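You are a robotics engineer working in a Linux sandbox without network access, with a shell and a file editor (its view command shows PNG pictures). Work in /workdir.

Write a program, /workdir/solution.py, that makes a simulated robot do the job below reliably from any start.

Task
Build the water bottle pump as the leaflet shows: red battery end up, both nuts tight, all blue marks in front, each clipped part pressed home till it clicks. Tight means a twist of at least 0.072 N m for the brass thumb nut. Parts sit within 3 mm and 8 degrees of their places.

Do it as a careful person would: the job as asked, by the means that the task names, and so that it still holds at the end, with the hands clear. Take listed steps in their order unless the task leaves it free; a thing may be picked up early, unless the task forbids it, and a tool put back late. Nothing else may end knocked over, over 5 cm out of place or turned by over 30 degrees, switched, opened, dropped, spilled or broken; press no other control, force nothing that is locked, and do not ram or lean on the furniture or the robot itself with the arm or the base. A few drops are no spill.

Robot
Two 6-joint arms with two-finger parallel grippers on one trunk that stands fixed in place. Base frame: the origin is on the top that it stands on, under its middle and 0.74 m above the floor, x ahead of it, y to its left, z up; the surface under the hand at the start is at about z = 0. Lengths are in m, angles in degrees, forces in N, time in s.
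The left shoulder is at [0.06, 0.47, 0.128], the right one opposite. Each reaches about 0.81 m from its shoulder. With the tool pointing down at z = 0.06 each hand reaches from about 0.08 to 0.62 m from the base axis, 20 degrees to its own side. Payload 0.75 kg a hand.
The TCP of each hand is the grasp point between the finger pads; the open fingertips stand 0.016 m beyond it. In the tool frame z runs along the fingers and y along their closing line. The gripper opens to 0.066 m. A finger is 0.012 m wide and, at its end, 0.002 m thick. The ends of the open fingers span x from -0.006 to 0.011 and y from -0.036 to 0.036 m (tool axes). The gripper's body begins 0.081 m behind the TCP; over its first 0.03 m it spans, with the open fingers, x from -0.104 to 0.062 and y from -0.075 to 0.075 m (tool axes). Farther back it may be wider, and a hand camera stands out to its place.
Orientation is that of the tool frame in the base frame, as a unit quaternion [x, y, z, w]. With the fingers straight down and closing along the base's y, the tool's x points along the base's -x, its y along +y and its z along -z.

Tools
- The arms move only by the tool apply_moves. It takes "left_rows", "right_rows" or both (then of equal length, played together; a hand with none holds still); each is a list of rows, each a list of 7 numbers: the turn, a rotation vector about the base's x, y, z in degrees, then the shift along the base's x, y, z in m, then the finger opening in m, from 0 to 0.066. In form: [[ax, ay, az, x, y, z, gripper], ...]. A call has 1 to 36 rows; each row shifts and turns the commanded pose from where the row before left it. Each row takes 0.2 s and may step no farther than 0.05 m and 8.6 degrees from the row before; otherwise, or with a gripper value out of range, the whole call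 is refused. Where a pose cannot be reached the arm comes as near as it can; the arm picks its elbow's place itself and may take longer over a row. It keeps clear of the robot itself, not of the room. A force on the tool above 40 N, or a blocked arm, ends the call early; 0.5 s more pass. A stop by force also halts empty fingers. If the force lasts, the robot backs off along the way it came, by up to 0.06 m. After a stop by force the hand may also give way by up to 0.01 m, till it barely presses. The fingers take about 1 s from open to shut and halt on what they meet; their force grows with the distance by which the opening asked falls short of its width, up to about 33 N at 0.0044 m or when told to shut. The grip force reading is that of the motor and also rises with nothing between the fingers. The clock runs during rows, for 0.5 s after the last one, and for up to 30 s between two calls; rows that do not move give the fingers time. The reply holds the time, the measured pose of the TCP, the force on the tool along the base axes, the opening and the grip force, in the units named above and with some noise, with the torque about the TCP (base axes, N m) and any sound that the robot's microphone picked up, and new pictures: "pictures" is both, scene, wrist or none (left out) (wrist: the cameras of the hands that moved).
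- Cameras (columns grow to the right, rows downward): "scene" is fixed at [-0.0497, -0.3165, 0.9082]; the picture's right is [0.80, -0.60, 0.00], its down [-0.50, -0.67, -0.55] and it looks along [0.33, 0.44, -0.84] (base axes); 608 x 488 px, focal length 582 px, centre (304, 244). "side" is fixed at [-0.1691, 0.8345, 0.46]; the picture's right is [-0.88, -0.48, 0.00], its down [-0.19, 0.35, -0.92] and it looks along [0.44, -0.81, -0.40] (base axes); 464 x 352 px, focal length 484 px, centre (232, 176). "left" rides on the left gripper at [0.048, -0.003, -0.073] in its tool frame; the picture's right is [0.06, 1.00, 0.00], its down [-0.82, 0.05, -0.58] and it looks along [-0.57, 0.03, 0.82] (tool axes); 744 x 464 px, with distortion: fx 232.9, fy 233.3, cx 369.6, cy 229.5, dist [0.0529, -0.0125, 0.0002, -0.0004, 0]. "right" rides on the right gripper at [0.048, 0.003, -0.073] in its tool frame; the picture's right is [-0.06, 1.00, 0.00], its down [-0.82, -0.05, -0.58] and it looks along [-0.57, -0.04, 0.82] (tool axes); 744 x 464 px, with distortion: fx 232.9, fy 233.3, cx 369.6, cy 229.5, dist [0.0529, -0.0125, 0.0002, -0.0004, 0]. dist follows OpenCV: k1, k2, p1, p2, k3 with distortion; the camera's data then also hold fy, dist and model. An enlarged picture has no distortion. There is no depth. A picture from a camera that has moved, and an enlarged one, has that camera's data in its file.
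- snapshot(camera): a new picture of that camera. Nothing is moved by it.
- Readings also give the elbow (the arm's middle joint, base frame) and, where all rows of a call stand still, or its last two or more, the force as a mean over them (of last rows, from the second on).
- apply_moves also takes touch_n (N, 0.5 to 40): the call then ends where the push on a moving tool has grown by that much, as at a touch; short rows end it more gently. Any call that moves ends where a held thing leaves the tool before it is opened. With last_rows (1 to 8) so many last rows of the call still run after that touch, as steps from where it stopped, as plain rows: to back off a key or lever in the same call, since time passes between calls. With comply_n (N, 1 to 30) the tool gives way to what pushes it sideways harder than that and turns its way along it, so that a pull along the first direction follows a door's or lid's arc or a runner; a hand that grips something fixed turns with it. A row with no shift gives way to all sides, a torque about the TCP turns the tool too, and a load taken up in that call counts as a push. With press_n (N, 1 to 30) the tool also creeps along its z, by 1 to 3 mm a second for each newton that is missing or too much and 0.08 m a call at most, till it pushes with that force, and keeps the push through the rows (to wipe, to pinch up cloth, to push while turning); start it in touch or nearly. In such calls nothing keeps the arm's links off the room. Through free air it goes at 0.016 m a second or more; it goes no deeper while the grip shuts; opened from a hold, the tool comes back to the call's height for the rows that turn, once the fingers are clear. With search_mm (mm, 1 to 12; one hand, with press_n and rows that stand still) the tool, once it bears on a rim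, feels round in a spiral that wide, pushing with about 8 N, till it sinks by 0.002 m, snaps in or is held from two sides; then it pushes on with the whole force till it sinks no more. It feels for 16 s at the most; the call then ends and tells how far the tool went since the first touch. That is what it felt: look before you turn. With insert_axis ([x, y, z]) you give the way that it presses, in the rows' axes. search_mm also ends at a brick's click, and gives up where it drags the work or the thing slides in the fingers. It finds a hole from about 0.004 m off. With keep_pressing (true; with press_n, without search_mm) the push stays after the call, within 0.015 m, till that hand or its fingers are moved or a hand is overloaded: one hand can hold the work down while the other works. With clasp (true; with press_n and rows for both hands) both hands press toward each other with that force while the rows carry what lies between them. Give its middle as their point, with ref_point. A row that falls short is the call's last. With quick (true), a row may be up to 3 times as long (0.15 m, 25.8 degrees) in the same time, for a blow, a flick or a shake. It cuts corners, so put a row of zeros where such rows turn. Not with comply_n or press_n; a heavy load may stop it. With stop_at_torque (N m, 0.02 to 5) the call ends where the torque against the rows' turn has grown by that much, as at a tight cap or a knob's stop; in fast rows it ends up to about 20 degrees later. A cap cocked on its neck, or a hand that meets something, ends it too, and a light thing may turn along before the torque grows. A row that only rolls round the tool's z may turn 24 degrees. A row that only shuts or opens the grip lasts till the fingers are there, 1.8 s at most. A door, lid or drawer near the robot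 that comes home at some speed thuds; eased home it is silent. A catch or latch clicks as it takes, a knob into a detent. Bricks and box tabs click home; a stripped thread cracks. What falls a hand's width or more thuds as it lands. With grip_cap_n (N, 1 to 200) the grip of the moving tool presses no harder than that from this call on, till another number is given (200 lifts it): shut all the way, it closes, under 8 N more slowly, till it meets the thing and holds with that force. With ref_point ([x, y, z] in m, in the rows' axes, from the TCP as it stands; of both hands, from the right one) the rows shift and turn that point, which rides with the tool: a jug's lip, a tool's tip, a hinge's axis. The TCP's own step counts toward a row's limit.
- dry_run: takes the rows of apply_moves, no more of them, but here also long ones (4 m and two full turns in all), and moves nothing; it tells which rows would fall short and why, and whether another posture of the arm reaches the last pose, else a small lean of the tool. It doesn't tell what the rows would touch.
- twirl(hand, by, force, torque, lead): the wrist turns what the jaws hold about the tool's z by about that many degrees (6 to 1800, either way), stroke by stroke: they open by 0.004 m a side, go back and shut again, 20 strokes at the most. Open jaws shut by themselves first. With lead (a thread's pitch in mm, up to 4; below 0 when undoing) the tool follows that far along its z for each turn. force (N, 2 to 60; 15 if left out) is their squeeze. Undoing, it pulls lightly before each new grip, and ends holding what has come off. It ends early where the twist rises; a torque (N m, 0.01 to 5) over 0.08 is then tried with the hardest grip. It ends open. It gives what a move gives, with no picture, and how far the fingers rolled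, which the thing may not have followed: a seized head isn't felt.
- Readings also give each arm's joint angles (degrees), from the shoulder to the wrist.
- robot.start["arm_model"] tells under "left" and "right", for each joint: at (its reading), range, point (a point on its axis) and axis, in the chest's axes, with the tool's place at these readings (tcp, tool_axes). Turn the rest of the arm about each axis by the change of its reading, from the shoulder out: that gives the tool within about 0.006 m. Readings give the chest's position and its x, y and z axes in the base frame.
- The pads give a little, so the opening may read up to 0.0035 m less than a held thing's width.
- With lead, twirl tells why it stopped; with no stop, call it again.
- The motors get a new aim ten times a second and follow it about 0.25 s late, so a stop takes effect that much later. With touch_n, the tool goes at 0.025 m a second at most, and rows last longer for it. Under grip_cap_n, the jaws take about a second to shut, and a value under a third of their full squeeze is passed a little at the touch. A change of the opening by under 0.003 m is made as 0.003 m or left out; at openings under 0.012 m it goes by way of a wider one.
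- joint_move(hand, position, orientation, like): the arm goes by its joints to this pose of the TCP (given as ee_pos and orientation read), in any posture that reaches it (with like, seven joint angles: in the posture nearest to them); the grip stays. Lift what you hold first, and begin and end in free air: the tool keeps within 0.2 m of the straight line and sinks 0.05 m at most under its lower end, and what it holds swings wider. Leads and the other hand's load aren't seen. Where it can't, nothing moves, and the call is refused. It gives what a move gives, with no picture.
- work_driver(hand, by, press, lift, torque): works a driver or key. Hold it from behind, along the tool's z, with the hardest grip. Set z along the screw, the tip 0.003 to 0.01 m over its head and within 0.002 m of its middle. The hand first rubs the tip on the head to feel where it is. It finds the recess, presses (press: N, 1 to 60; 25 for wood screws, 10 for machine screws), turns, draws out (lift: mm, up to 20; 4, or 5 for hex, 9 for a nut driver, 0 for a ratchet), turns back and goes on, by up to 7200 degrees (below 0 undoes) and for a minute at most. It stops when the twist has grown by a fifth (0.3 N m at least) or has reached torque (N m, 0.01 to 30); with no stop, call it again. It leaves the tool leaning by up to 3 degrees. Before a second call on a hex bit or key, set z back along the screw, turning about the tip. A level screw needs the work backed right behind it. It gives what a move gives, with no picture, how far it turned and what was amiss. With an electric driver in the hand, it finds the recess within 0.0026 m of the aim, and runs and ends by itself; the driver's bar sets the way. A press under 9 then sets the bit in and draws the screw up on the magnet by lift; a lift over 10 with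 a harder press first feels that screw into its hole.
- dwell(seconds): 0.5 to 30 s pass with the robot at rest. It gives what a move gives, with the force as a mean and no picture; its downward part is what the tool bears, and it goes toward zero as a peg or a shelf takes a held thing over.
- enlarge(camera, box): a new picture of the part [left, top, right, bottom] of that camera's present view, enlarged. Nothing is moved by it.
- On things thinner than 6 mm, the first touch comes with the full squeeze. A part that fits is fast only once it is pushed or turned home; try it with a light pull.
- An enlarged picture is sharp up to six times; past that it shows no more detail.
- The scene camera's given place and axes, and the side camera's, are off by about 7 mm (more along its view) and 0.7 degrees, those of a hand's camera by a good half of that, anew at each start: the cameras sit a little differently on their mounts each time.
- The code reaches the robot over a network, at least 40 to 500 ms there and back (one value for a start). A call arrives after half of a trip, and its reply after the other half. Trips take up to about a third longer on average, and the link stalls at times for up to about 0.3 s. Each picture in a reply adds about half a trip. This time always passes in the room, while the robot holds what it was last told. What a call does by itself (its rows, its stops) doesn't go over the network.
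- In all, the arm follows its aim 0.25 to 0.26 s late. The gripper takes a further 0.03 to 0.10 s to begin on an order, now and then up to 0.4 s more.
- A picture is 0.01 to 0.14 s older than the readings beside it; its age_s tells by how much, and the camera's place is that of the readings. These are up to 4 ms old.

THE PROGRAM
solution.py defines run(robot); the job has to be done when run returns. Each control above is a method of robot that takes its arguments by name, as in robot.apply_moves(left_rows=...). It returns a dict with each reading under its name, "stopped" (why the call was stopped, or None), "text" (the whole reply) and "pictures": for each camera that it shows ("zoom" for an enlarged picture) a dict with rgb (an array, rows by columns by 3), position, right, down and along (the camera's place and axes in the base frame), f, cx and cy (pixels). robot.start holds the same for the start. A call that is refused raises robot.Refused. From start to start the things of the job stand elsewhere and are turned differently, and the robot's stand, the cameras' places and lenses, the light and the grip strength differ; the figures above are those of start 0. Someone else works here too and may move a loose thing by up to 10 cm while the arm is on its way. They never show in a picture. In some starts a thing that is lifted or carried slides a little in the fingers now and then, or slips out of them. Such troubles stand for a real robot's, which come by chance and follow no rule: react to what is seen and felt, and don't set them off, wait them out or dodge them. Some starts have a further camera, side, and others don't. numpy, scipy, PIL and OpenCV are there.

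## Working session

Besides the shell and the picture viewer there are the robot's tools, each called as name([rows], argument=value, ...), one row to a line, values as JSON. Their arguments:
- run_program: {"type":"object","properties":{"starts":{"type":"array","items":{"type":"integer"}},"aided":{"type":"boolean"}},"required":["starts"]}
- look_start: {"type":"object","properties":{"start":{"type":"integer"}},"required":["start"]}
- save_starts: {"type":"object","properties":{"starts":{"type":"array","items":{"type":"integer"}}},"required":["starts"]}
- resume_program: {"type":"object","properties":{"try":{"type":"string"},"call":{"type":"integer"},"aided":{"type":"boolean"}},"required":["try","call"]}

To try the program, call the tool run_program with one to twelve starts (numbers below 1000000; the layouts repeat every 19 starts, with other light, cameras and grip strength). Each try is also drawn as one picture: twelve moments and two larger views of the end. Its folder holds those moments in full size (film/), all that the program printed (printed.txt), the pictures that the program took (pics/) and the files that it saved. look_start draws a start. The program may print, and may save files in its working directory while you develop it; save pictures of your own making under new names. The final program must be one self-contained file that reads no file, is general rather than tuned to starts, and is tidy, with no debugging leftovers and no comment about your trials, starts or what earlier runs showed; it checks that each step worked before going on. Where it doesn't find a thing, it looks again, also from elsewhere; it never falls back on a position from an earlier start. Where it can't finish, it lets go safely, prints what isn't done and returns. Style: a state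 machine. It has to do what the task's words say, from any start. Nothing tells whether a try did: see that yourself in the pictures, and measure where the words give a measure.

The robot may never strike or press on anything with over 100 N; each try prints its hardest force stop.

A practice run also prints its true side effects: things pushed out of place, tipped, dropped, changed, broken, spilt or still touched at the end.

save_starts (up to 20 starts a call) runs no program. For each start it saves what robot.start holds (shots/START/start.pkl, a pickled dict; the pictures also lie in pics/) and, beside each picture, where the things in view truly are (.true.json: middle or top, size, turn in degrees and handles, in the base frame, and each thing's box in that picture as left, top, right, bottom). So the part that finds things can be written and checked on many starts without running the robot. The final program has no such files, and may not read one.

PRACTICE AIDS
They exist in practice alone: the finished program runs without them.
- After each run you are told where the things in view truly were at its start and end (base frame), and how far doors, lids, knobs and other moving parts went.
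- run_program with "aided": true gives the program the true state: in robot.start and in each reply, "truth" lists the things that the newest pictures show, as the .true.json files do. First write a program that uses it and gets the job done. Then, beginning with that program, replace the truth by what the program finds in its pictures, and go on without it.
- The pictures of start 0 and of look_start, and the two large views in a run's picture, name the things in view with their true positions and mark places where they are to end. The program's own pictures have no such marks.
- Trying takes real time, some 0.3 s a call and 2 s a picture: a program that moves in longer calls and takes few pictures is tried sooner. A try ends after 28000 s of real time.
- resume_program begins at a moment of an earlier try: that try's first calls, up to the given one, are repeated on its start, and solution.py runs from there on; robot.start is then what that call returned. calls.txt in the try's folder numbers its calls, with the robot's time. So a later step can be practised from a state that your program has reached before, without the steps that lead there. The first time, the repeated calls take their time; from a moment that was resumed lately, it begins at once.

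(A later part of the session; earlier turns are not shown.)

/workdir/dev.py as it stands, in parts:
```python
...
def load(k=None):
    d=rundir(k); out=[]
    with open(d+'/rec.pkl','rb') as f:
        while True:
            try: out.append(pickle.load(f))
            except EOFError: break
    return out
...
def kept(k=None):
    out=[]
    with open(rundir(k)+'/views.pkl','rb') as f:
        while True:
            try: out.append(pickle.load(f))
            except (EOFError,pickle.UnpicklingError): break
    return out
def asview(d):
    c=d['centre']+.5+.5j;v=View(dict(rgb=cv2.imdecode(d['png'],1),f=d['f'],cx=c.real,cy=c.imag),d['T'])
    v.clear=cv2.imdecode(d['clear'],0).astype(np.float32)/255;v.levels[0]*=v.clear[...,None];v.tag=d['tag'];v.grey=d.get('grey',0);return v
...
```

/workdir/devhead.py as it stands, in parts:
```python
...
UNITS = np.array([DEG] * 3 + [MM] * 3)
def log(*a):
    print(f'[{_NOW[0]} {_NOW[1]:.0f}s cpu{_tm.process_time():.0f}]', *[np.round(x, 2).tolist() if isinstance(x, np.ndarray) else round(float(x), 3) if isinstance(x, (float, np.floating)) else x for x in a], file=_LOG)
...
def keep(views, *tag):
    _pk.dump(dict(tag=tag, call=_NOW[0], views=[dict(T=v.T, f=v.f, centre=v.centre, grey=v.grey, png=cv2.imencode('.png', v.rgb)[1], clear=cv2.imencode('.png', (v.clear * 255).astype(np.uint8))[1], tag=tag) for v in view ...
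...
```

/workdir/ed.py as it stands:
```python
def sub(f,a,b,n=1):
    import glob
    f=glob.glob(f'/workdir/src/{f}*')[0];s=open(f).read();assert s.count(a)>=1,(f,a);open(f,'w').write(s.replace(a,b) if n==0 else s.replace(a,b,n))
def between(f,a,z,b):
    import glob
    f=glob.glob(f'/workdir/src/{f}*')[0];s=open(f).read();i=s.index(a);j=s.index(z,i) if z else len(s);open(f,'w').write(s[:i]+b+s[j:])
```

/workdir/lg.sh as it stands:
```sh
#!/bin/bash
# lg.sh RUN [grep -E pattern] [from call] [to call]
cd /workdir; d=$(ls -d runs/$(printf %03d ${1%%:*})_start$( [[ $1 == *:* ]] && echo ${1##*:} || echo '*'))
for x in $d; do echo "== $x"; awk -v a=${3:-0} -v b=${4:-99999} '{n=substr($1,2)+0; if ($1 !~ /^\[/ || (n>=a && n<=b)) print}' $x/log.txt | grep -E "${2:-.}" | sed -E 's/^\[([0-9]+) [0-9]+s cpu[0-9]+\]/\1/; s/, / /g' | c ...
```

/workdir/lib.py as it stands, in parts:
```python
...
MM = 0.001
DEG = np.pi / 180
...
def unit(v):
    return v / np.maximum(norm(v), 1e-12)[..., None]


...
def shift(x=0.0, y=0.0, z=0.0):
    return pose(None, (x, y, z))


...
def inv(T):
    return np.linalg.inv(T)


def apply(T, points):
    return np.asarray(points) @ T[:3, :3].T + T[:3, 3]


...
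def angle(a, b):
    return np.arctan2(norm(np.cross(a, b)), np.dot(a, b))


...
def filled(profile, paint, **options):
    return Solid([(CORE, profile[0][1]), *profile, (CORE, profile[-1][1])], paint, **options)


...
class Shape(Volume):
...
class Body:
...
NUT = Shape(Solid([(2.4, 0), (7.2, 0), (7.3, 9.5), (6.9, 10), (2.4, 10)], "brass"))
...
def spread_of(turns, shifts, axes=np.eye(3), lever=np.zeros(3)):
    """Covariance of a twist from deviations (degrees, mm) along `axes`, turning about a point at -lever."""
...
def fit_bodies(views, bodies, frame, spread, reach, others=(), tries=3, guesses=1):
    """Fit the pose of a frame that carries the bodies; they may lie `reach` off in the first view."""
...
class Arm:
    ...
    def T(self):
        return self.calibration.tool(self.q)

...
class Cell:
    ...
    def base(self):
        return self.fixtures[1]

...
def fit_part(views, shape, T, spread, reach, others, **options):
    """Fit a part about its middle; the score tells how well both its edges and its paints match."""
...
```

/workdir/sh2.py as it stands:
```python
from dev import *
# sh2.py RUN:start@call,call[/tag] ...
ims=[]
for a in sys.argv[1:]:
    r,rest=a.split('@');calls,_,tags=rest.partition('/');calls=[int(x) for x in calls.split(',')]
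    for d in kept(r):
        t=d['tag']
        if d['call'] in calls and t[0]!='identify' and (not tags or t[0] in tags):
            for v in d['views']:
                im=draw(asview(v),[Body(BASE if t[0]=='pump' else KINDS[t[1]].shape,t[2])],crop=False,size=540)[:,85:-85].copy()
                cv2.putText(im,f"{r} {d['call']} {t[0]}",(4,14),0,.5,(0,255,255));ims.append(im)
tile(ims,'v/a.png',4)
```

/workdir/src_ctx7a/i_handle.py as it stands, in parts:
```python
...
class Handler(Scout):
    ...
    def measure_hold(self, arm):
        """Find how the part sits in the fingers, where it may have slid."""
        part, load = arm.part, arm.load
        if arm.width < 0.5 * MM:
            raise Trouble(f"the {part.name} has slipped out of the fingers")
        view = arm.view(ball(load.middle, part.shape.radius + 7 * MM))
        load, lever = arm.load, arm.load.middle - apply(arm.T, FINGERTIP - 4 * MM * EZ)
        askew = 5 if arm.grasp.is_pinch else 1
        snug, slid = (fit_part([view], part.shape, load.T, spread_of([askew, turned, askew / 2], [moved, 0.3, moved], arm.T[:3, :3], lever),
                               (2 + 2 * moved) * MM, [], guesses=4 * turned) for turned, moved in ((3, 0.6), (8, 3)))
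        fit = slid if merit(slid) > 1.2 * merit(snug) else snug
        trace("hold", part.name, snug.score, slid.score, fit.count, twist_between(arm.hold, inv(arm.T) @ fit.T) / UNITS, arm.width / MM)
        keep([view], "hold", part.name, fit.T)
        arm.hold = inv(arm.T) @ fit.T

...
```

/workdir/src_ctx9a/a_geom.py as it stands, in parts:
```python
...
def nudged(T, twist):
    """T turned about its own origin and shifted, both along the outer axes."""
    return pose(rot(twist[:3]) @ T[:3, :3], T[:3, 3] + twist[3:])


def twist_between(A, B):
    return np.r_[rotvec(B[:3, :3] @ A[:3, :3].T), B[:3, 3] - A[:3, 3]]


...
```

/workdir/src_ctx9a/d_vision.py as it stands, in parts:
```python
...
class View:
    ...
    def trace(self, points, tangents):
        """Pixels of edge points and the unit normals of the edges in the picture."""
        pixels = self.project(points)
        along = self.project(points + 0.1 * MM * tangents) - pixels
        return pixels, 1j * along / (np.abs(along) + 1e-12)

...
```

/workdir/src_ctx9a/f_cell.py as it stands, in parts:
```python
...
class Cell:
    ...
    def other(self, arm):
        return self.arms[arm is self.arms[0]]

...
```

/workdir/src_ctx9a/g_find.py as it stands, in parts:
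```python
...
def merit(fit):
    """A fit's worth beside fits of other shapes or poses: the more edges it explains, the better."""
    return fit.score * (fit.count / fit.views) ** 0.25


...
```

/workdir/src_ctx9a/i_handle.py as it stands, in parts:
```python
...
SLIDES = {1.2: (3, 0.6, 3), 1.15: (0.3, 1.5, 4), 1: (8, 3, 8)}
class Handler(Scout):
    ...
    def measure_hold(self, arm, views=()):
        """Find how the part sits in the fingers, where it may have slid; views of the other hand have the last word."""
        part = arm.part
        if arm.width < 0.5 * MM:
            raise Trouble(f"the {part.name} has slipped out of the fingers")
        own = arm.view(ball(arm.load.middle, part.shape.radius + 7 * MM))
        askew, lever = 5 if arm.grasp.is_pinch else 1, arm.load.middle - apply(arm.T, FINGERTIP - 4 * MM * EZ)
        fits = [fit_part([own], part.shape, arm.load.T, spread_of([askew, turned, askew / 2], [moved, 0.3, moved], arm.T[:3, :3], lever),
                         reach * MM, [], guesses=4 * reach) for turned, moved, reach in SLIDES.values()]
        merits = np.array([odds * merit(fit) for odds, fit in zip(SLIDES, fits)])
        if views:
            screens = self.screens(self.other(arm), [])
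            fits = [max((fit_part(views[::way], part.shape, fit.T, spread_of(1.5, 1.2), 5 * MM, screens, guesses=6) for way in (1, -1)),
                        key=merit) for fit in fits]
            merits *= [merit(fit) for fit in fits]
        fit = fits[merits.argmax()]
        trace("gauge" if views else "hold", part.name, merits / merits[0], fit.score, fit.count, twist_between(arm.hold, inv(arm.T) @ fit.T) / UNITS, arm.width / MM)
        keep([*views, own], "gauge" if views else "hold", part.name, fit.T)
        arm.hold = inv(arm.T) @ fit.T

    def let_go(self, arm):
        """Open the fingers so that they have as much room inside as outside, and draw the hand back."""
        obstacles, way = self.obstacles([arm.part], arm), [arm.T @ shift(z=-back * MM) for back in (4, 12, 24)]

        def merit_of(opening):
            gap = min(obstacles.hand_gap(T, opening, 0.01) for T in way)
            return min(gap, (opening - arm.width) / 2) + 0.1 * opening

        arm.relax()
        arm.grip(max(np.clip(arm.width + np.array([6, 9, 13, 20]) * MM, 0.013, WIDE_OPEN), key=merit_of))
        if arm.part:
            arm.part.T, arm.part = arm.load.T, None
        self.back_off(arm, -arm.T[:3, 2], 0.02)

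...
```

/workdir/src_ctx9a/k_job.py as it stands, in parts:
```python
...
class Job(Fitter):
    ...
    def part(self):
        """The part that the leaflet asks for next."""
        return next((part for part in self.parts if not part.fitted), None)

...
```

View /workdir/v/a.png

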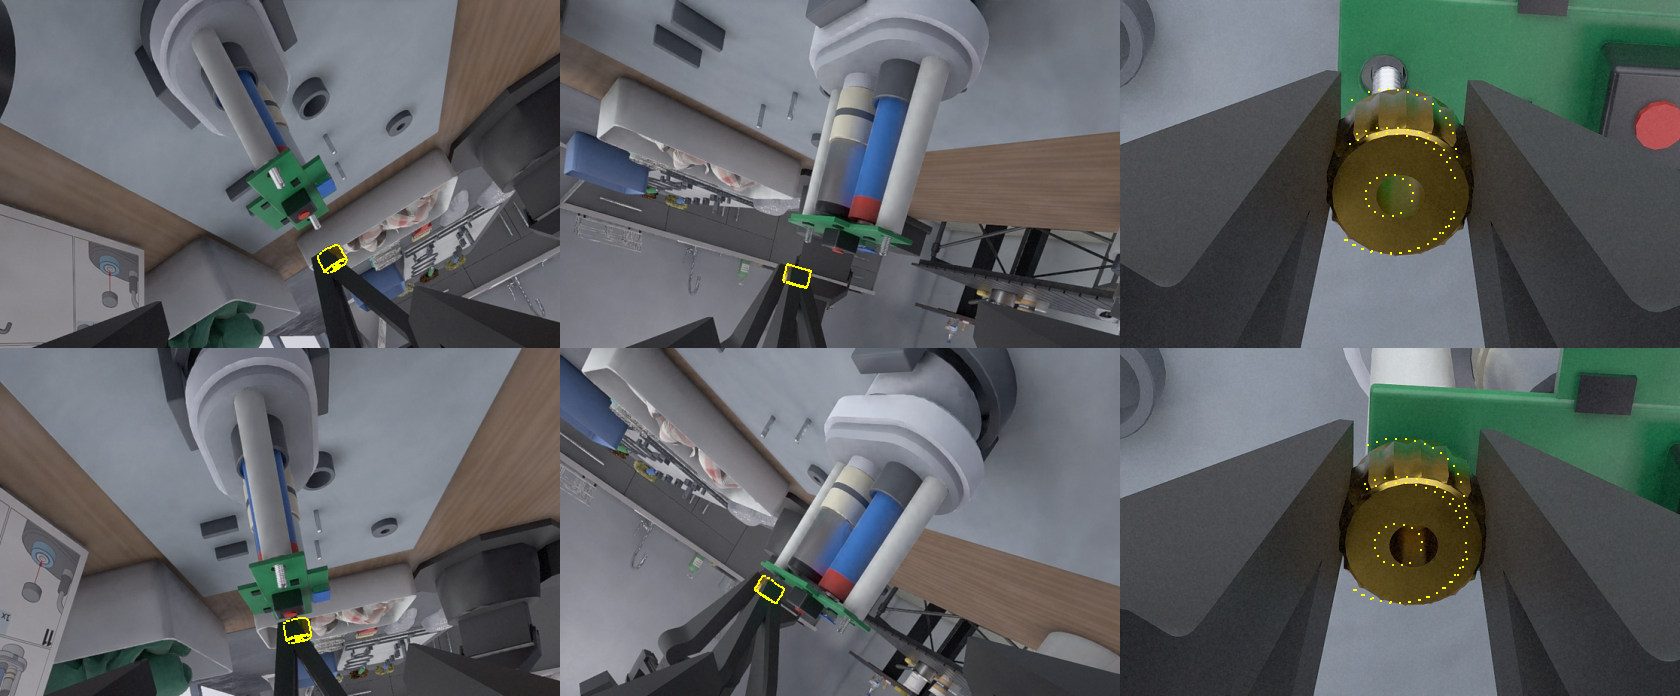

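```bash
cd /workdir && export OMP_NUM_THREADS=1 OPENBLAS_NUM_THREADS=1 && cat > t15.py <<'EOF'
from dev import *
import lib,re
STUD=Shape(filled([(1.98,0.5),(1.98,7.3),(1.0,8.3)],"steel",rims=False,step=0.4))
for d in sorted(glob.glob('runs/03[23]_*')):
    K=kept(d);L=open(d+'/log.txt').read()
    sunk=[(int(a),int(b),float(c)) for a,b,c in re.findall(r'\[(\d+) [^\]]*\] sunk nut (\d) (\S+)',L)]
    for g in K:
        if g['tag'][:2]!=('gauge','nut'): continue
        p=next((x for x in K if x['call']==g['call'] and x['tag'][0]=='pump'),None)
        if not p: continue
        nut=Body(NUT,g['tag'][2]);base=p['tag'][2];V=[asview(v) for v in g['views']]
        side=np.sign(apply(inv(base),nut.middle)[1]);T=base@shift(0,.034*side,.109)
        f=fit_bodies(V[:2],[Body(STUD,T)],T,spread_of(0.05,[1.2,1.2,0.1]),2*MM)
        o=fit_bodies(V[2:],[Body(STUD,T)],T,spread_of(0.05,[1.2,1.2,0.1]),2*MM,[nut])
        n=fit_part(V[2:],NUT,nut.T,spread_of(0.3,[1.2,1.2,0.05]),3*MM,[])
        w=[unit(v.eye-nut.middle) for v in V[:2]];r=unit(V[2].T[:3,0]*[1,1,0])
        print(d[6:],g['call'],'apart',round(angle(*w)/DEG),'stud',(f.T-T)[:2,3]/MM,round(f.score,2),'| own: right',r[:2].round(1),'stud',round((o.T-T)[:3,3]@r/MM,2),round(o.score,2),o.count,'nut',((n.T-nut.T)[:2,3]/MM),'rel',round((o.T-T-n.T+nut.T)[:3,3]@r/MM,2),[(b,round(c,1)) for a,b,c in sunk if 0<a-g['call']<32])
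EOF
python3 t15.py
```

```text
32_start31 452 apart 28 stud [0.03 0.05] 0.77 | own: right [1. 0.] stud -0.14 0.57 14 nut [0.31 0.13] rel -0.46 [(0, 4.1)]
32_start31 536 apart 50 stud [-0.02  0.47] 0.73 | own: right [-0.9  0.3] stud -0.03 0.47 15 nut [-0.43 -0.68] rel -0.2 [(0, 4.1)]
32_start32 414 apart 72 stud [ 0.05 -0.16] 0.68 | own: right [-0.  1.] stud 0.16 0.1 1 nut [0.62 0.24] rel -0.06 [(0, 3.7)]
32_start32 531 apart 26 stud [ 0.25 -0.69] 0.63 | own: right [0.7 0.7] stud -0.06 0.5 15 nut [-0.99  1.  ] rel -0.13 [(0, 3.9)]
32_start33 417 apart 34 stud [ 0.09 -0.29] 0.83 | own: right [1. 0.] stud 1.07 0.14 2 nut [0.22 1.18] rel 0.82 [(0, 4.1)]
32_start33 539 apart 62 stud [-0.15  0.05] 0.7 | own: right [ 0. -1.] stud 0.0 0.0 0 nut [-0.32 -1.  ] rel -0.99 [(0, 4.3)]
32_start34 428 apart 28 stud [ 0.26 -0.42] 0.7 | own: right [0.7 0.8] stud 0.0 0.0 0 nut [ 0.54 -1.12] rel 0.49 [(0, 7.5), (1, 3.4)]
32_start34 521 apart 29 stud [ 0.23 -0.54] 0.6 | own: right [0.8 0.5] stud -0.54 0.12 3 nut [-0.92  1.  ] rel -0.31 [(0, 4.1)]
32_start35 487 apart 33 stud [ 0.11 -0.23] 0.73 | own: right [1.  0.1] stud -0.37 0.62 15 nut [-0.09  0.69] rel -0.33 [(0, 3.9)]
32_start35 597 apart 36 stud [ 0.07 -0.37] 0.63 | own: right [0.8 0.6] stud -1.08 0.15 13 nut [-0.77  0.73] rel -0.84 [(0, 3.7)]
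32_start36 422 apart 34 stud [0.07 0.16] 0.67 | own: right [1. 0.] stud -0.14 0.52 14 nut [0.26 0.49] rel -0.42 [(0, 4.8)]
32_start36 508 apart 15 stud [-0.84  0.35] 0.4 | own: right [-0.3 -0.9] stud -0.2 0.27 11 nut [ 1.2 -0.1] rel 0.09 [(0, 3.7)]
32_start37 449 apart 37 stud [ 0.02 -0.14] 0.72 | own: right [1.  0.1] stud -0.45 0.41 15 nut [-0.03  0.59] rel -0.47 [(0, 4.2)]
32_start37 536 apart 82 stud [-0.24  0.38] 0.75 | own: right [-0.1 -1. ] stud 0.87 0.25 8 nut [0.18 0.8 ] rel 1.68 [(0, 3.7)]
32_start41 501 apart 27 stud [-0.04  0.04] 0.67 | own: right [0.5 0.9] stud 0.02 0.35 11 nut [-0.3  -0.28] rel 0.41 [(0, 4.1)]
32_start41 605 apart 33 stud [ 0.07 -0.1 ] 0.7 | own: right [-0.1  1. ] stud -0.08 0.39 14 nut [-0.22 -1.01] rel 0.91 [(0, 3.7)]
32_start42 460 apart 32 stud [-0.01  0.21] 0.82 | own: right [1.  0.1] stud -0.08 0.56 16 nut [0.14 0.18] rel -0.23 [(0, 4.5)]
32_start42 543 apart 56 stud [-0.2   0.17] 0.7 | own: right [-1.   0.3] stud -0.09 0.48 14 nut [-0.37 -1.2 ] rel -0.07 [(0, 4.2)]
32_start44 556 apart 34 stud [-0.01 -0.27] 0.67 | own: right [1.  0.1] stud 0.23 0.55 13 nut [0.5  0.54] rel -0.29 [(0, 4.4)]
32_start44 642 apart 33 stud [-0.11  0.62] 0.62 | own: right [-0.7  0.7] stud 0.38 0.18 14 nut [-0.81 -0.59] rel 0.28 [(0, 4.1)]
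32_start46 524 apart 62 stud [0.21 0.27] 0.79 | own: right [-0.1  1. ] stud 0.62 0.54 14 nut [-0.45 -0.63] rel 1.21 [(0, 4.4)]
32_start46 611 apart 56 stud [-0.09 -0.13] 0.72 | own: right [-0.1  1. ] stud 0.12 0.54 15 nut [-0.08 -0.64] rel 0.75 [(0, 3.5)]
32_start49 515 apart 34 stud [ 0.11 -0.43] 0.76 | own: right [1.  0.1] stud 0.36 0.46 15 nut [0.65 1.46] rel -0.37 [(0, 3.8)]
32_start49 628 apart 46 stud [-0.   -0.57] 0.65 | own: right [1. 0.] stud -0.24 0.51 15 nut [-0.15  1.23] rel -0.13 [(0, 3.6)]
33_start38 454 apart 33 stud [-0.01  0.14] 0.71 | own: right [1.  0.1] stud 0.34 0.56 15 nut [0.37 1.2 ] rel -0.09 [(0, 5.2)]
33_start38 547 apart 76 stud [-0.01  0.11] 0.65 | own: right [ 0.1 -1. ] stud 2.0 0.49 14 nut [ 1.13 -0.79] rel 1.15 [(0, 8.8), (1, 8.8)]
33_start38 574 apart 67 stud [0.14 0.36] 0.55 | own: right [ 0. -1.] stud 1.04 0.12 7 nut [ 0.99 -1.09] rel -0.09 [(2, 9.1), (3, 8.8), (4, 5.1)]
33_start39 486 apart 54 stud [0.05 0.04] 0.75 | own: right [0.9 0.3] stud 0.54 0.54 16 nut [0.02 1.62] rel 0.0 [(0, 4.2)]
33_start39 573 apart 60 stud [-0.66  0.28] 0.53 | own: right [-0.1  1. ] stud 0.26 0.55 15 nut [-0.37 -1.56] rel 1.79 [(0, 8.6), (1, 8.3)]
33_start39 601 apart 66 stud [ 0.02 -0.4 ] 0.5 | own: right [-0.  1.] stud 0.26 0.47 15 nut [-1.16 -0.34] rel 0.55 [(2, 8.8), (3, 4.9)]
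33_start40 418 apart 30 stud [-0.02  0.11] 0.72 | own: right [1.  0.1] stud 0.01 0.58 14 nut [0.56 0.16] rel -0.56 [(0, 3.8)]
33_start40 531 apart 34 stud [ 0.46 -0.65] 0.56 | own: right [1.  0.3] stud 0.25 0.54 14 nut [-0.47  2.08] rel 0.07 [(0, 3.5)]
33_start43 437 apart 31 stud [0.   0.35] 0.79 | own: right [1. 0.] stud 0.02 0.29 11 nut [0.29 0.13] rel -0.27 [(0, 4.4)]
33_start43 523 apart 69 stud [ 0.33 -0.24] 0.68 | own: right [-0.3  1. ] stud 0.0 0.0 0 nut [ 0.37 -0.47] rel 0.56 [(0, 3.1)]
33_start45 401 apart 30 stud [ 0.12 -0.59] 0.69 | own: right [1.  0.3] stud -0.08 0.38 5 nut [ 0.45 -1.05] rel -0.18 [(0, 3.2)]
33_start45 490 apart 64 stud [ 0.72 -0.83] 0.55 | own: right [-0.1  1. ] stud 0.33 0.17 10 nut [-0.96 -0.61] rel 0.88 [(0, 4.3)]
33_start47 441 apart 38 stud [ 0.11 -0.31] 0.8 | own: right [ 0.1 -1. ] stud -0.02 0.27 5 nut [-0.13 -1.19] rel -1.19 [(0, 7.7), (1, 7.0)]
33_start48 498 apart 35 stud [ 0.82 -1.72] 0.42 | own: right [0.2 1. ] stud 0.13 0.55 14 nut [-0.27  0.34] rel -0.15 [(0, 4.1)]
33_start48 612 apart 97 stud [ 0.23 -0.09] 0.49 | own: right [-0.1  1. ] stud 0.23 0.5 13 nut [0.08 0.21] rel 0.03 [(0, 3.8)]
33_start50 470 apart 30 stud [0.04 0.11] 0.77 | own: right [0.5 0.9] stud -0.14 0.25 6 nut [-0.22 -0.43] rel 0.35 [(0, 4.1)]
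33_start50 558 apart 55 stud [-0.63  0.25] 0.62 | own: right [-0.8  0.5] stud 0.99 0.5 12 nut [-0.31  0.83] rel 0.27 [(0, 4.0)]
33_start54 499 apart 3 stud [-0.47 -0.81] 0.74 | own: right [ 0.3 -1. ] stud 0.44 0.56 14 nut [ 0.78 -0.38] rel -0.15 [(0, 4.1)]
33_start54 594 apart 40 stud [-0.01 -0.35] 0.66 | own: right [1. 0.] stud 0.1 0.6 15 nut [0.11 0.35] rel -0.02 [(0, 4.1)]
33_start56 421 apart 81 stud [0.26 0.  ] 0.77 | own: right [-0.1  1. ] stud -0.01 0.57 15 nut [-0.09 -0.25] rel 0.23 [(0, 4.9)]
33_start56 511 apart 26 stud [-0.62  0.84] 0.61 | own: right [-1.   0.1] stud 1.04 0.19 7 nut [-0.8 -1.5] rel 0.33 [(0, 7.7), (1, 4.4)]
33_start60 415 apart 57 stud [0.01 0.08] 0.8 | own: right [0.4 0.9] stud -0.24 0.22 5 nut [ 0.18 -1.37] rel 0.93 [(0, 7.6), (1, 7.6), (2, 4.2)]
33_start60 433 apart 47 stud [0.04 0.33] 0.83 | own: right [0.4 0.9] stud -0.28 0.55 14 nut [-0.81 -0.3 ] rel 0.35 [(2, 4.2)]
33_start60 521 apart 15 stud [-0.05  0.16] 0.63 | own: right [0.7 0.8] stud -0.92 0.12 3 nut [-0.37 -0.02] rel -0.66 [(0, 3.6)]
33_start63 541 apart 93 stud [ 0.09 -0.1 ] 0.71 | own: right [ 0.1 -1. ] stud 0.13 0.39 10 nut [-0.05 -0.31] rel -0.17 [(0, 3.7)]
33_start63 626 apart 86 stud [-1.18  0.23] 0.51 | own: right [-0.2  1. ] stud 0.78 0.55 15 nut [-0.47  0.59] rel 0.1 [(0, 7.1)]
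33_start63 645 apart 32 stud [0.19 0.74] 0.58 | own: right [ 1.  -0.1] stud -0.29 0.46 15 nut [0.34 1.39] rel -0.51 [(0, 7.1), (1, 6.8), (2, 7.6)]
33_start63 664 apart 18 stud [-0.16  0.43] 0.62 | own: right [ 1.  -0.1] stud -0.29 0.28 8 nut [-0.23  0.62] rel -0.01 [(2, 7.6), (3, 7.6), (4, 4.0)]
```

```bash
cd /workdir && W=220 ./lg.sh 33:50 "stroke|TROUBLE|>" 575 608; W=220 ./lg.sh 33:63 "stroke|TROUBLE|>" 700 720; python3 - <<'EOF'
from dev import *
for r,n in(('33:50',606),('33:63',718)):
    R=load(r)
    for k in (n-1,n,n+1):
        print(k,R[k][0],{a:b for a,b in R[k][1].items() if 'rows' not in a},R[k][2]['text'][:700].replace('\n',' | ') if k==n else '')
EOF
for r in 32 33; do ./lg.sh $r "stroke|STATE screwing" | awk '/^==/{printf "\n%s ",$2} /screwing/{printf " | "} /stroke/{printf "%d ",$3}'; done
```

```text
== runs/033_start50
592    > apply_moves {'stop_at_torque': 0.18} None ["left joints allow a turn about the tool's z of: [0.0 -340.0]"]
592   stroke 167.307 [0.2 -2.24 3.16] [3.5 -6.1 8.7] [0.12 0.03 0.04] 12.5 
597    > apply_moves {'stop_at_torque': 0.18} None ["left joints allow a turn about the tool's z of: [0.0 -340.0]"]
597   stroke 167.299 [0.28 -0.98 -0.83] [1.2 -2.1 1.0] [0.03 0.08 0.08] 13.5 
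602    > apply_moves {'stop_at_torque': 0.18} None ["left joints allow a turn about the tool's z of: [0.0 -340.0]"]
602   stroke 167.35 [0.42 0.54 -3.21] [-0.3 1.9 0.5] [-0.03 -0.15 0.09] 12.5 
606    > apply_moves {'stop_at_torque': 0.18} stopped in row 15 (left hand): the torque grew by the amount asked; the commanded pose is now the measured one ["left joints allow a turn about the tool's z of: [90.0 -250.0]
606 TROUBLE stopped in row 15 (left hand): the torque grew by the amount asked; the commanded pose is now the measured one
607    > dwell {'seconds': 0.5} None []
== runs/033_start63
712    > apply_moves {'stop_at_torque': 0.18} None ["left joints allow a turn about the tool's z of: [0.0 -340.0]"]
712   stroke 167.327 [0.08 -1.91 0.43] [3.4 -6.3 5.1] [0.12 0.04 0.06] 13.5 
718    > apply_moves {'stop_at_torque': 0.18} stopped in row 7 (left hand): the torque grew by the amount asked; the commanded pose is now the measured one ["left joints allow a turn about the tool's z of: [240.0 -100.0]
718 TROUBLE stopped in row 7 (left hand): the torque grew by the amount asked; the commanded pose is now the measured one
719    > dwell {'seconds': 0.5} None []
605 apply_moves {} 
606 apply_moves {'stop_at_torque': 0.18} time_s: 1127.4 | left_ee_pos: [0.346, 0.0051, 0.1399] | left_orientation: [0.938, 0.345, -0.015, -0.007] | left_contact_force: [3.0, -3.7, -0.2] | left_ft_torque: [0.0, 0.05, -0.07] | left_grip_width: 0.0135 | left_grip_force: 30.4 | left_joint angles: [57.8, 44.3, 0.0, 38.3, 1.5, 98.5, -81.7] | left_elbow: [0.194, 0.2561, 0.3009] | right_ee_pos: [0.2843, -0.4635, 0.2498] | right_orientation: [-0.008, 1.0, 0.002, -0.007] | right_contact_force: [-1.0, 0.3, -0.5] | right_ft_torque: [0.03, -0.09, -0.01] | right_grip_width: 0.0325 | right_grip_force: 0.1 | right_joint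 angles: [1.5, -24.8, 0.0, 110.2, 0.2, 95.4, 0.6] | right_elbow: [-0.012, -0.4718, 0.4251] | left joints allow a turn about the tool's z of: [90.0, -250.0] | chest po
607 dwell {'seconds': 0.5} 
717 apply_moves {} 
718 apply_moves {'stop_at_torque': 0.18} time_s: 1324.5 | left_ee_pos: [0.3456, 0.0044, 0.1386] | left_orientation: [-0.133, 0.991, -0.003, -0.013] | left_contact_force: [-3.8, 5.9, -0.4] | left_ft_torque: [-0.13, -0.03, -0.08] | left_grip_width: 0.0127 | left_grip_force: 32.8 | left_joint angles: [57.9, 43.3, 0.0, 40.5, 1.6, 96.5, 73.4] | left_elbow: [0.1921, 0.2589, 0.3058] | right_ee_pos: [0.2836, -0.4638, 0.2525] | right_orientation: [-0.03, 0.999, 0.003, -0.02] | right_contact_force: [-1.1, -0.1, -0.8] | right_ft_torque: [0.05, -0.05, 0.03] | right_grip_width: 0.0325 | right_grip_force: 0.0 | right_joint angles: [1.3, -23.9, 0.0, 109.0, 0.3, 97.2, -2.2] | right_elbow: [-0.007, -0.471, 0.4262] | left joints allow a turn about the tool's z of: [240.0, -100.0] | ch
719 dwell {'seconds': 0.5} 

runs/032_start31  | 167 167 167 167 167 167 27  | 167 167 167 167 167 167 27 
runs/032_start32  | 166 166 167 167 167 167 13  | 167 167 167 167 167 167 13 
runs/032_start33  | 167 167 167 167 167 167 13  | 167 167 167 167 167 167 13 
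runs/032_start34  | 167 167 167 167 167 167 0  | 167 167 167 167 167 167 12 
runs/032_start35  | 167 167 167 167 167 167 -14  | 167 167 167 167 167 167 -1 
runs/032_start36  | 167 167 167 167 167 167 13  | 167 167 167 167  | 167 167 -14 
runs/032_start37  | 167 167 167 167 167 167 -15  | 167 167 167 167 167  | 167 27 
runs/032_start41  | 167 167 167 167 167 167 0  | 167 167 167 167 167 167 12 
runs/032_start42  | 167 167 167 167 167 167 27  | 167 167 167 167 167 167 -14 
runs/032_start44  | 167 167 167 167 167 167 13  | 167 167 166 167 167 167 26 
runs/032_start46  | 167 167 167 167 167 167 13  | 167 167 167 166 167 167 -15 
runs/032_start49  | 167 167 167 167 166 167 26  | 167 167 167 167 166 167 12 
runs/033_start38  | 167 167 166 166 166 167 -1  | 166 166 166 166 167 166 40 
runs/033_start39  | 166 167 166 166 166 166 12  | 166 166 166 166 166 166 -1 
runs/033_start40  | 167 167 167 167 167 167 13  | 167 167 167 167 167 167 -1 
runs/033_start43  | 167 167 167 167 167 167 13  | 167 167 167 167 167 167 0 
runs/033_start45  | 167 167 167 167 167 167 13  | 167 167 167 167 167 167 -1 
runs/033_start47 
runs/033_start48  | 167 167 167 168 167 167 0  | 167 167 167 168 167 167 0 
runs/033_start50  | 167 167 167 167 167 167 27  | 167 167 167 
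runs/033_start54  | 167 167 167 167 167 167 13  | 167 167 168 167 168 167 27 
runs/033_start56  | 167 167 167 167 167 167 27  | 166 167 167 167 167 166 96 
runs/033_start60  | 167 167 167 167 167 167 13  | 167 167 167 167 167 167 13 
runs/033_start63  | 167 167 167 167 167 167 27  | 167 
```

```bash
cd /workdir && export OMP_NUM_THREADS=1 OPENBLAS_NUM_THREADS=1 && W=200 ./lg.sh 33:54 "shove|inspect|plan|TROUBLE|hold|pump|last look" 655 730; cat t11.py; python3 sh2.py 33:54@$(./lg.sh 33:54 "inspect shell" 655 700 | awk 'NR>1{printf "%s%s",s,$1;s=","}')
```

```text
== runs/033_start54
661 inspect shell 0.712 [0.7 0.43 0.72] [-0.42 -0.05 2.22] [1.0 -0.0 -0.0]
661 shove shell 1.383 [-24.86 -110.23 0.0] 0.0 l(48,16 t30@-120 x@60 p99 c0 o7.0)
678 inspect shell 0.741 [0.21 0.72 0.72] [-8.28 8.52 0.23] [1.0 0.0 -0.0]
678 shove shell 0.84 [-45.21 27.67 0.0] -28.924 r(47,-8 t45@120 x@-10 p128 c0 o7.0)
692 inspect shell 0.622 [0.18 0.52 0.59] [-14.69 2.5 0.39] [1.0 -0.0 -0.0]
692 plan shell 2.179 r(40,-5 t60@123 x@-57 p30 c0.12 o7.0) r(30,7 t30@100 x@100 p30 c0.12 o7.0) l(26,6 t0@0 x@10 p0 c0.0 o4.5) l(36,9 t0@0 x@90 p0 c0.0 o3.0)
696 last look shell 0.761 240 [-0.01 0.05 -0.0 -0.22 -0.28 -0.18]
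703 hold shell [1.0 2.59 1.21] 0.778 172 [-2.81 0.78 10.0 2.82 -3.92 0.06] 2.2
703 plan shell 1.242 held r(30,7 t28@106 x@111 p28 c0 o7.0) l(26,6 t0@0 x@10 p0 c0.0 o4.5) l(36,9 t0@0 x@90 p0 c0.0 o3.0)
706 hold shell [1.0 0.96 0.83] 0.839 170 [-0.46 0.21 -0.56 -0.2 0.96 0.51] 2.2
718 inspect shell 0.745 [0.44 0.74 0.74] [-2.98 -4.17 0.04] [-0.0 -0.0 1.0]
720 plan shell 0.207 l(26,6 t0@-75 x@14 p0 c0.0 o4.5) l(36,9 t0@0 x@90 p0 c0.0 o3.0)
723 last look shell 0.765 344 [0.02 0.02 0.0 -0.2 -0.04 -0.01]
730 hold shell [1.0 0.96 0.83] 0.807 272 [-0.43 -0.22 0.16 -0.21 0.73 -0.36] 56.2
730 plan shell 0.053 held l(36,9 t1@144 x@90 p1 c0 o3.0)
from dev import *
import lib,time
from multiprocessing import Pool
name=sys.argv[1];N=int(sys.argv[2]);R=float(sys.argv[3])
def one(k):
    s=k%19;rng=np.random.default_rng(k);c=truecell(s,seed=k);t=time.process_time()
    for p in c.parts:
        if p.name==name: break
        p.T=c.seat(p);p.fitted=True
    T0=p.T;P=c.planner()
    for _ in range(200):
        m=apply(T0,p.shape.middle);d=rot(EZ*rng.uniform(0,7))@EX*R*np.sqrt(rng.uniform())
        T=shift(*m+d)@turn(EZ,rng.normal()*R*300)@shift(*-m)@T0
        T[2,3]+=floor_height(c.frame,m+d)-floor_height(c.frame,m)
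        if P.is_free(T): p.T=T;break
    o=[k,s,(p.middle*100).round()[:2],round(np.arctan2(p.T[1,2],p.T[0,2])/DEG)];closed=False;n=0
    for step in range(6):
        sh=c.planner().shove()
        if sh:
            n+=1;L=norm(sh[1]);m=apply(sh[2],p.shape.middle);o.append(f'sh{L*1000:.0f}/{twist_between(p.T,sh[2])[2]/DEG:.0f}')
            P=c.planner()
            for _ in range(30):
                T=shift(*m+unit(sh[1])*.008+rng.normal(size=3)*[1,1,0]*(.002+.08*L))@turn(EZ,rng.normal()*L*250)@shift(*-m)@sh[2]
                if P.obstacles.body_gap(Body(p.shape,shift(z=.004)@T),.004)>0: break
            else: T=sh[2]
            p.T=T;continue
        ts=c.planner().plan();cost=len(ts)
        if ts: return 'ok',n,o+[round(cost,1),round(time.process_time()-t)]
        if closed: break
        c.fence(CLOSE_CLUTTER);closed=True;o.append('close')
    return 'DEAD',n,o+[round(time.process_time()-t)]
if __name__=='__main__':
    with Pool(int(os.environ.get('J',4))) as pool: res=pool.map(one,range(N),1)
    for r in res:
        if r[0]=='DEAD' or r[1]>int(os.environ.get('MIN',1)): print(r[0],*r[2])
    print('dead',sum(r[0]=='DEAD' for r in res),'shoves',np.bincount([r[1] for r in res]),'cpu',np.percentile([r[2][-1] for r in res],[50,90,100]))
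```

View /workdir/v/a.png

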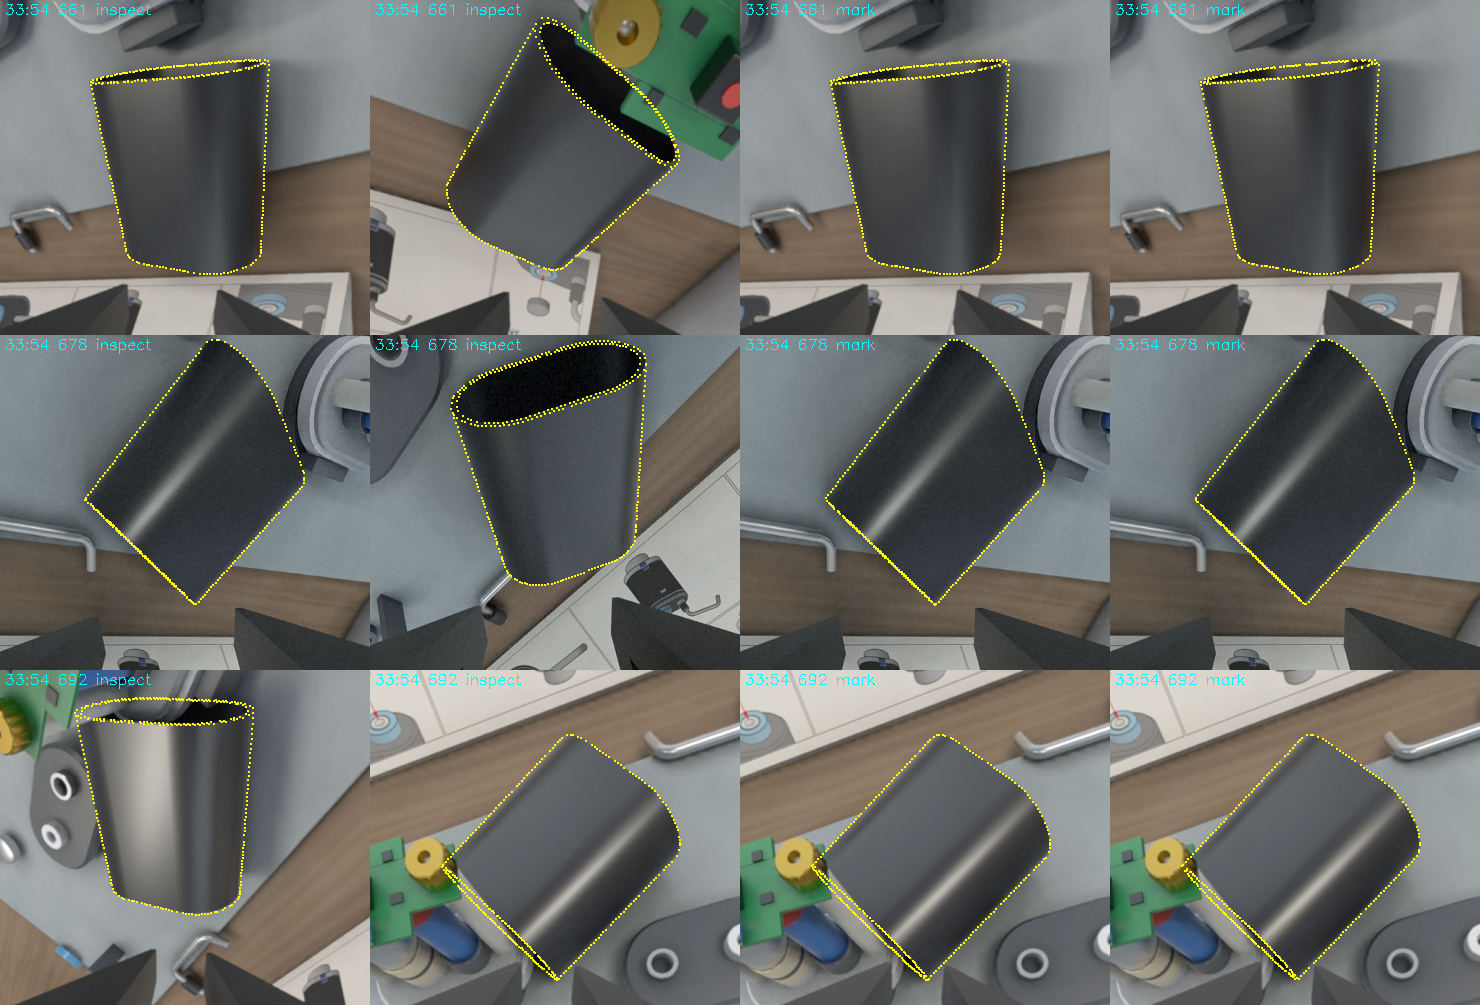

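```bash
cd /workdir && export OMP_NUM_THREADS=1 OPENBLAS_NUM_THREADS=1 && python3 - <<'EOF'
from ed import *
# nut gauge
between('src/i_handle.py','        merits = np.array([odds * merit(fit)','    def let_go','''        merits, seconds = np.array([odds * merit(fit) for odds, fit in zip(SLIDES, fits)]), fits
        if views:
            screens = self.screens(self.other(arm), [])
            seconds = [max((fit_part(views[::way], part.shape, fit.T, spread_of(1.5, 1.2), 5 * MM, screens, guesses=6) for way in (1, -1)),
                           key=merit) for fit in fits]
            merits *= [merit(fit) for fit in seconds]
        first, second = fits[merits.argmax()], seconds[merits.argmax()]
        T = nudged(first.T, twist_between(first.T, second.T) * (0.4 if part.name == "nut" else 1))
        trace("gauge" if views else "hold", part.name, merits / merits[0], second.score, second.count, twist_between(arm.hold, inv(arm.T) @ T) / UNITS, arm.width / MM)
        keep([*views, own], "gauge" if views else "hold", part.name, T)
        arm.hold = inv(arm.T) @ T

''')
sub('src/i_handle.py','''        """Find how the part sits in the fingers, where it may have slid; views of the other hand have the last word."""''',
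'''        """Find how the part sits in the fingers, where it may have slid.

        Views of the other hand have the last word, except on a nut, which the fingers mostly hide from them."""''')
EOF
cat ed.py; sed -n 66,92p src/i_handle.py; W=260 ./lg.sh 33:48 "plan|TROUBLE|>|STATE" 214 285; W=260 ./lg.sh 33:40 "plan|TROUBLE|>|STATE" 212 240
```

```text
def sub(f,a,b,n=1):
    import glob
    f=glob.glob(f'/workdir/src/{f}*')[0];s=open(f).read();assert s.count(a)>=1,(f,a);open(f,'w').write(s.replace(a,b) if n==0 else s.replace(a,b,n))
def between(f,a,z,b):
    import glob
    f=glob.glob(f'/workdir/src/{f}*')[0];s=open(f).read();i=s.index(a);j=s.index(z,i) if z else len(s);open(f,'w').write(s[:i]+b+s[j:])

    def measure_hold(self, arm, views=()):
        """Find how the part sits in the fingers, where it may have slid; views of the other hand have the last word."""
        part = arm.part
        if arm.width < 0.5 * MM:
            raise Trouble(f"the {part.name} has slipped out of the fingers")
        own = arm.view(ball(arm.load.middle, part.shape.radius + 7 * MM))
        askew, lever = 5 if arm.grasp.is_pinch else 1, arm.load.middle - apply(arm.T, FINGERTIP - 4 * MM * EZ)
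        fits = [fit_part([own], part.shape, arm.load.T, spread_of([askew, turned, askew / 2], [moved, 0.3, moved], arm.T[:3, :3], lever),
                         reach * MM, [], guesses=4 * reach) for turned, moved, reach in SLIDES.values()]
        merits = np.array([odds * merit(fit) for odds, fit in zip(SLIDES, fits)])
        if views:
            screens = self.screens(self.other(arm), [])
            fits = [max((fit_part(views[::way], part.shape, fit.T, spread_of(1.5, 1.2), 5 * MM, screens, guesses=6) for way in (1, -1)),
                        key=merit) for fit in fits]
            merits *= [merit(fit) for fit in fits]
        fit = fits[merits.argmax()]
        trace("gauge" if views else "hold", part.name, merits / merits[0], fit.score, fit.count, twist_between(arm.hold, inv(arm.T) @ fit.T) / UNITS, arm.width / MM)
        keep([*views, own], "gauge" if views else "hold", part.name, fit.T)
        arm.hold = inv(arm.T) @ fit.T

    def let_go(self, arm):
        """Open the fingers so that they have as much room inside as outside, and draw the hand back."""
        obstacles, way = self.obstacles([arm.part], arm), [arm.T @ shift(z=-back * MM) for back in (4, 12, 24)]

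        def merit_of(opening):
            gap = min(obstacles.hand_gap(T, opening, 0.01) for T in way)
== runs/033_start48
214 STATE taking motor 
214 plan motor 1.928 l(25,37 t45@30 x@-150 p45 c0.0 o7.0) l(35,9 t45@-91 x@-91 p45 c0.0 o3.0)
220 TROUBLE the left arm has fallen short
220 STATE recovering motor 
221    > dwell {'seconds': 0.5} None []
223    > dwell {'seconds': 0.5} None []
223 STATE locating motor 
224    > joint_move {'hand': 'left'} None []
228 STATE taking motor 
228 plan motor 2.112 l(25,37 t45@30 x@30 p45 c0.0 o7.0) l(35,9 t45@-91 x@89 p45 c0.0 o3.0)
234 TROUBLE the left arm has fallen short
234 STATE recovering motor 
235    > dwell {'seconds': 0.5} None []
237    > dwell {'seconds': 0.5} None []
237 STATE locating motor 
238    > joint_move {'hand': 'left'} None []
242 STATE taking motor 
242 plan motor 2.379 l(25,37 t45@30 x@-150 p45 c0.0 o7.0) l(35,9 t45@-91 x@-91 p45 c0.0 o3.0)
248 TROUBLE the left arm has fallen short
248 STATE recovering motor 
249    > dwell {'seconds': 0.5} None []
251    > dwell {'seconds': 0.5} None []
251 STATE locating motor 
252    > joint_move {'hand': 'left'} None []
256 STATE taking motor 
256 plan motor 2.554 l(25,37 t45@30 x@30 p45 c0.0 o7.0) l(35,9 t45@-91 x@89 p45 c0.0 o3.0)
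262 TROUBLE the left arm has fallen short
262 STATE recovering motor 
263    > dwell {'seconds': 0.5} None []
265    > dwell {'seconds': 0.5} None []
265 STATE locating motor 
266    > joint_move {'hand': 'left'} None []
270 STATE taking motor 
270 plan motor 2.787 l(26,37 t2@-127 x@30 p90 c0.0 o7.0) l(16,6 t0@174 x@-160 p90 c0.0 o7.0) l(17,6 t45@-160 x@20 p45 c0.0 o7.0) l(35,9 t45@-91 x@-91 p45 c0.0 o3.0)
280 STATE carrying motor 
280 plan motor 2.726 held l(16,6 t0@-127 x@-160 p90 c0 o7.0) l(17,6 t45@-160 x@20 p45 c0.0 o7.0) l(35,9 t45@-91 x@-91 p45 c0.0 o3.0)
== runs/033_start40
212 STATE taking motor 
212 plan motor 4.722 l(23,42 t30@40 x@130 p90 c0.55 o2.5) l(22,14 t0@-170 x@-20 p90 c0.55 o7.0) l(22,14 t45@-20 x@-20 p45 c0.0 o7.0) l(34,10 t45@-90 x@90 p45 c0.0 o3.0)
219 TROUBLE the left arm has fallen short
219 STATE recovering motor 
220    > dwell {'seconds': 0.5} None []
222    > dwell {'seconds': 0.5} None []
222 STATE locating motor 
223    > joint_move {'hand': 'left'} None []
227 STATE taking motor 
227 plan motor 3.191 l(24,42 t45@137 x@-56 p45 c0.0 o2.5) l(34,10 t45@-90 x@-90 p45 c0.0 o3.0)Traceback (most recent call last):
  File "<stdin>", line 3, in <module>
  File "/workdir/ed.py", line 6, in between
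    f=glob.glob(f'/workdir/src/{f}*')[0];s=open(f).read();i=s.index(a);j=s.index(z,i) if z else len(s);open(f,'w').write(s[:i]+b+s[j:])
      ~~~~~~~~~~~~~~~~~~~~~~~~~~~~~~~^^^
IndexError: list index out of range
```

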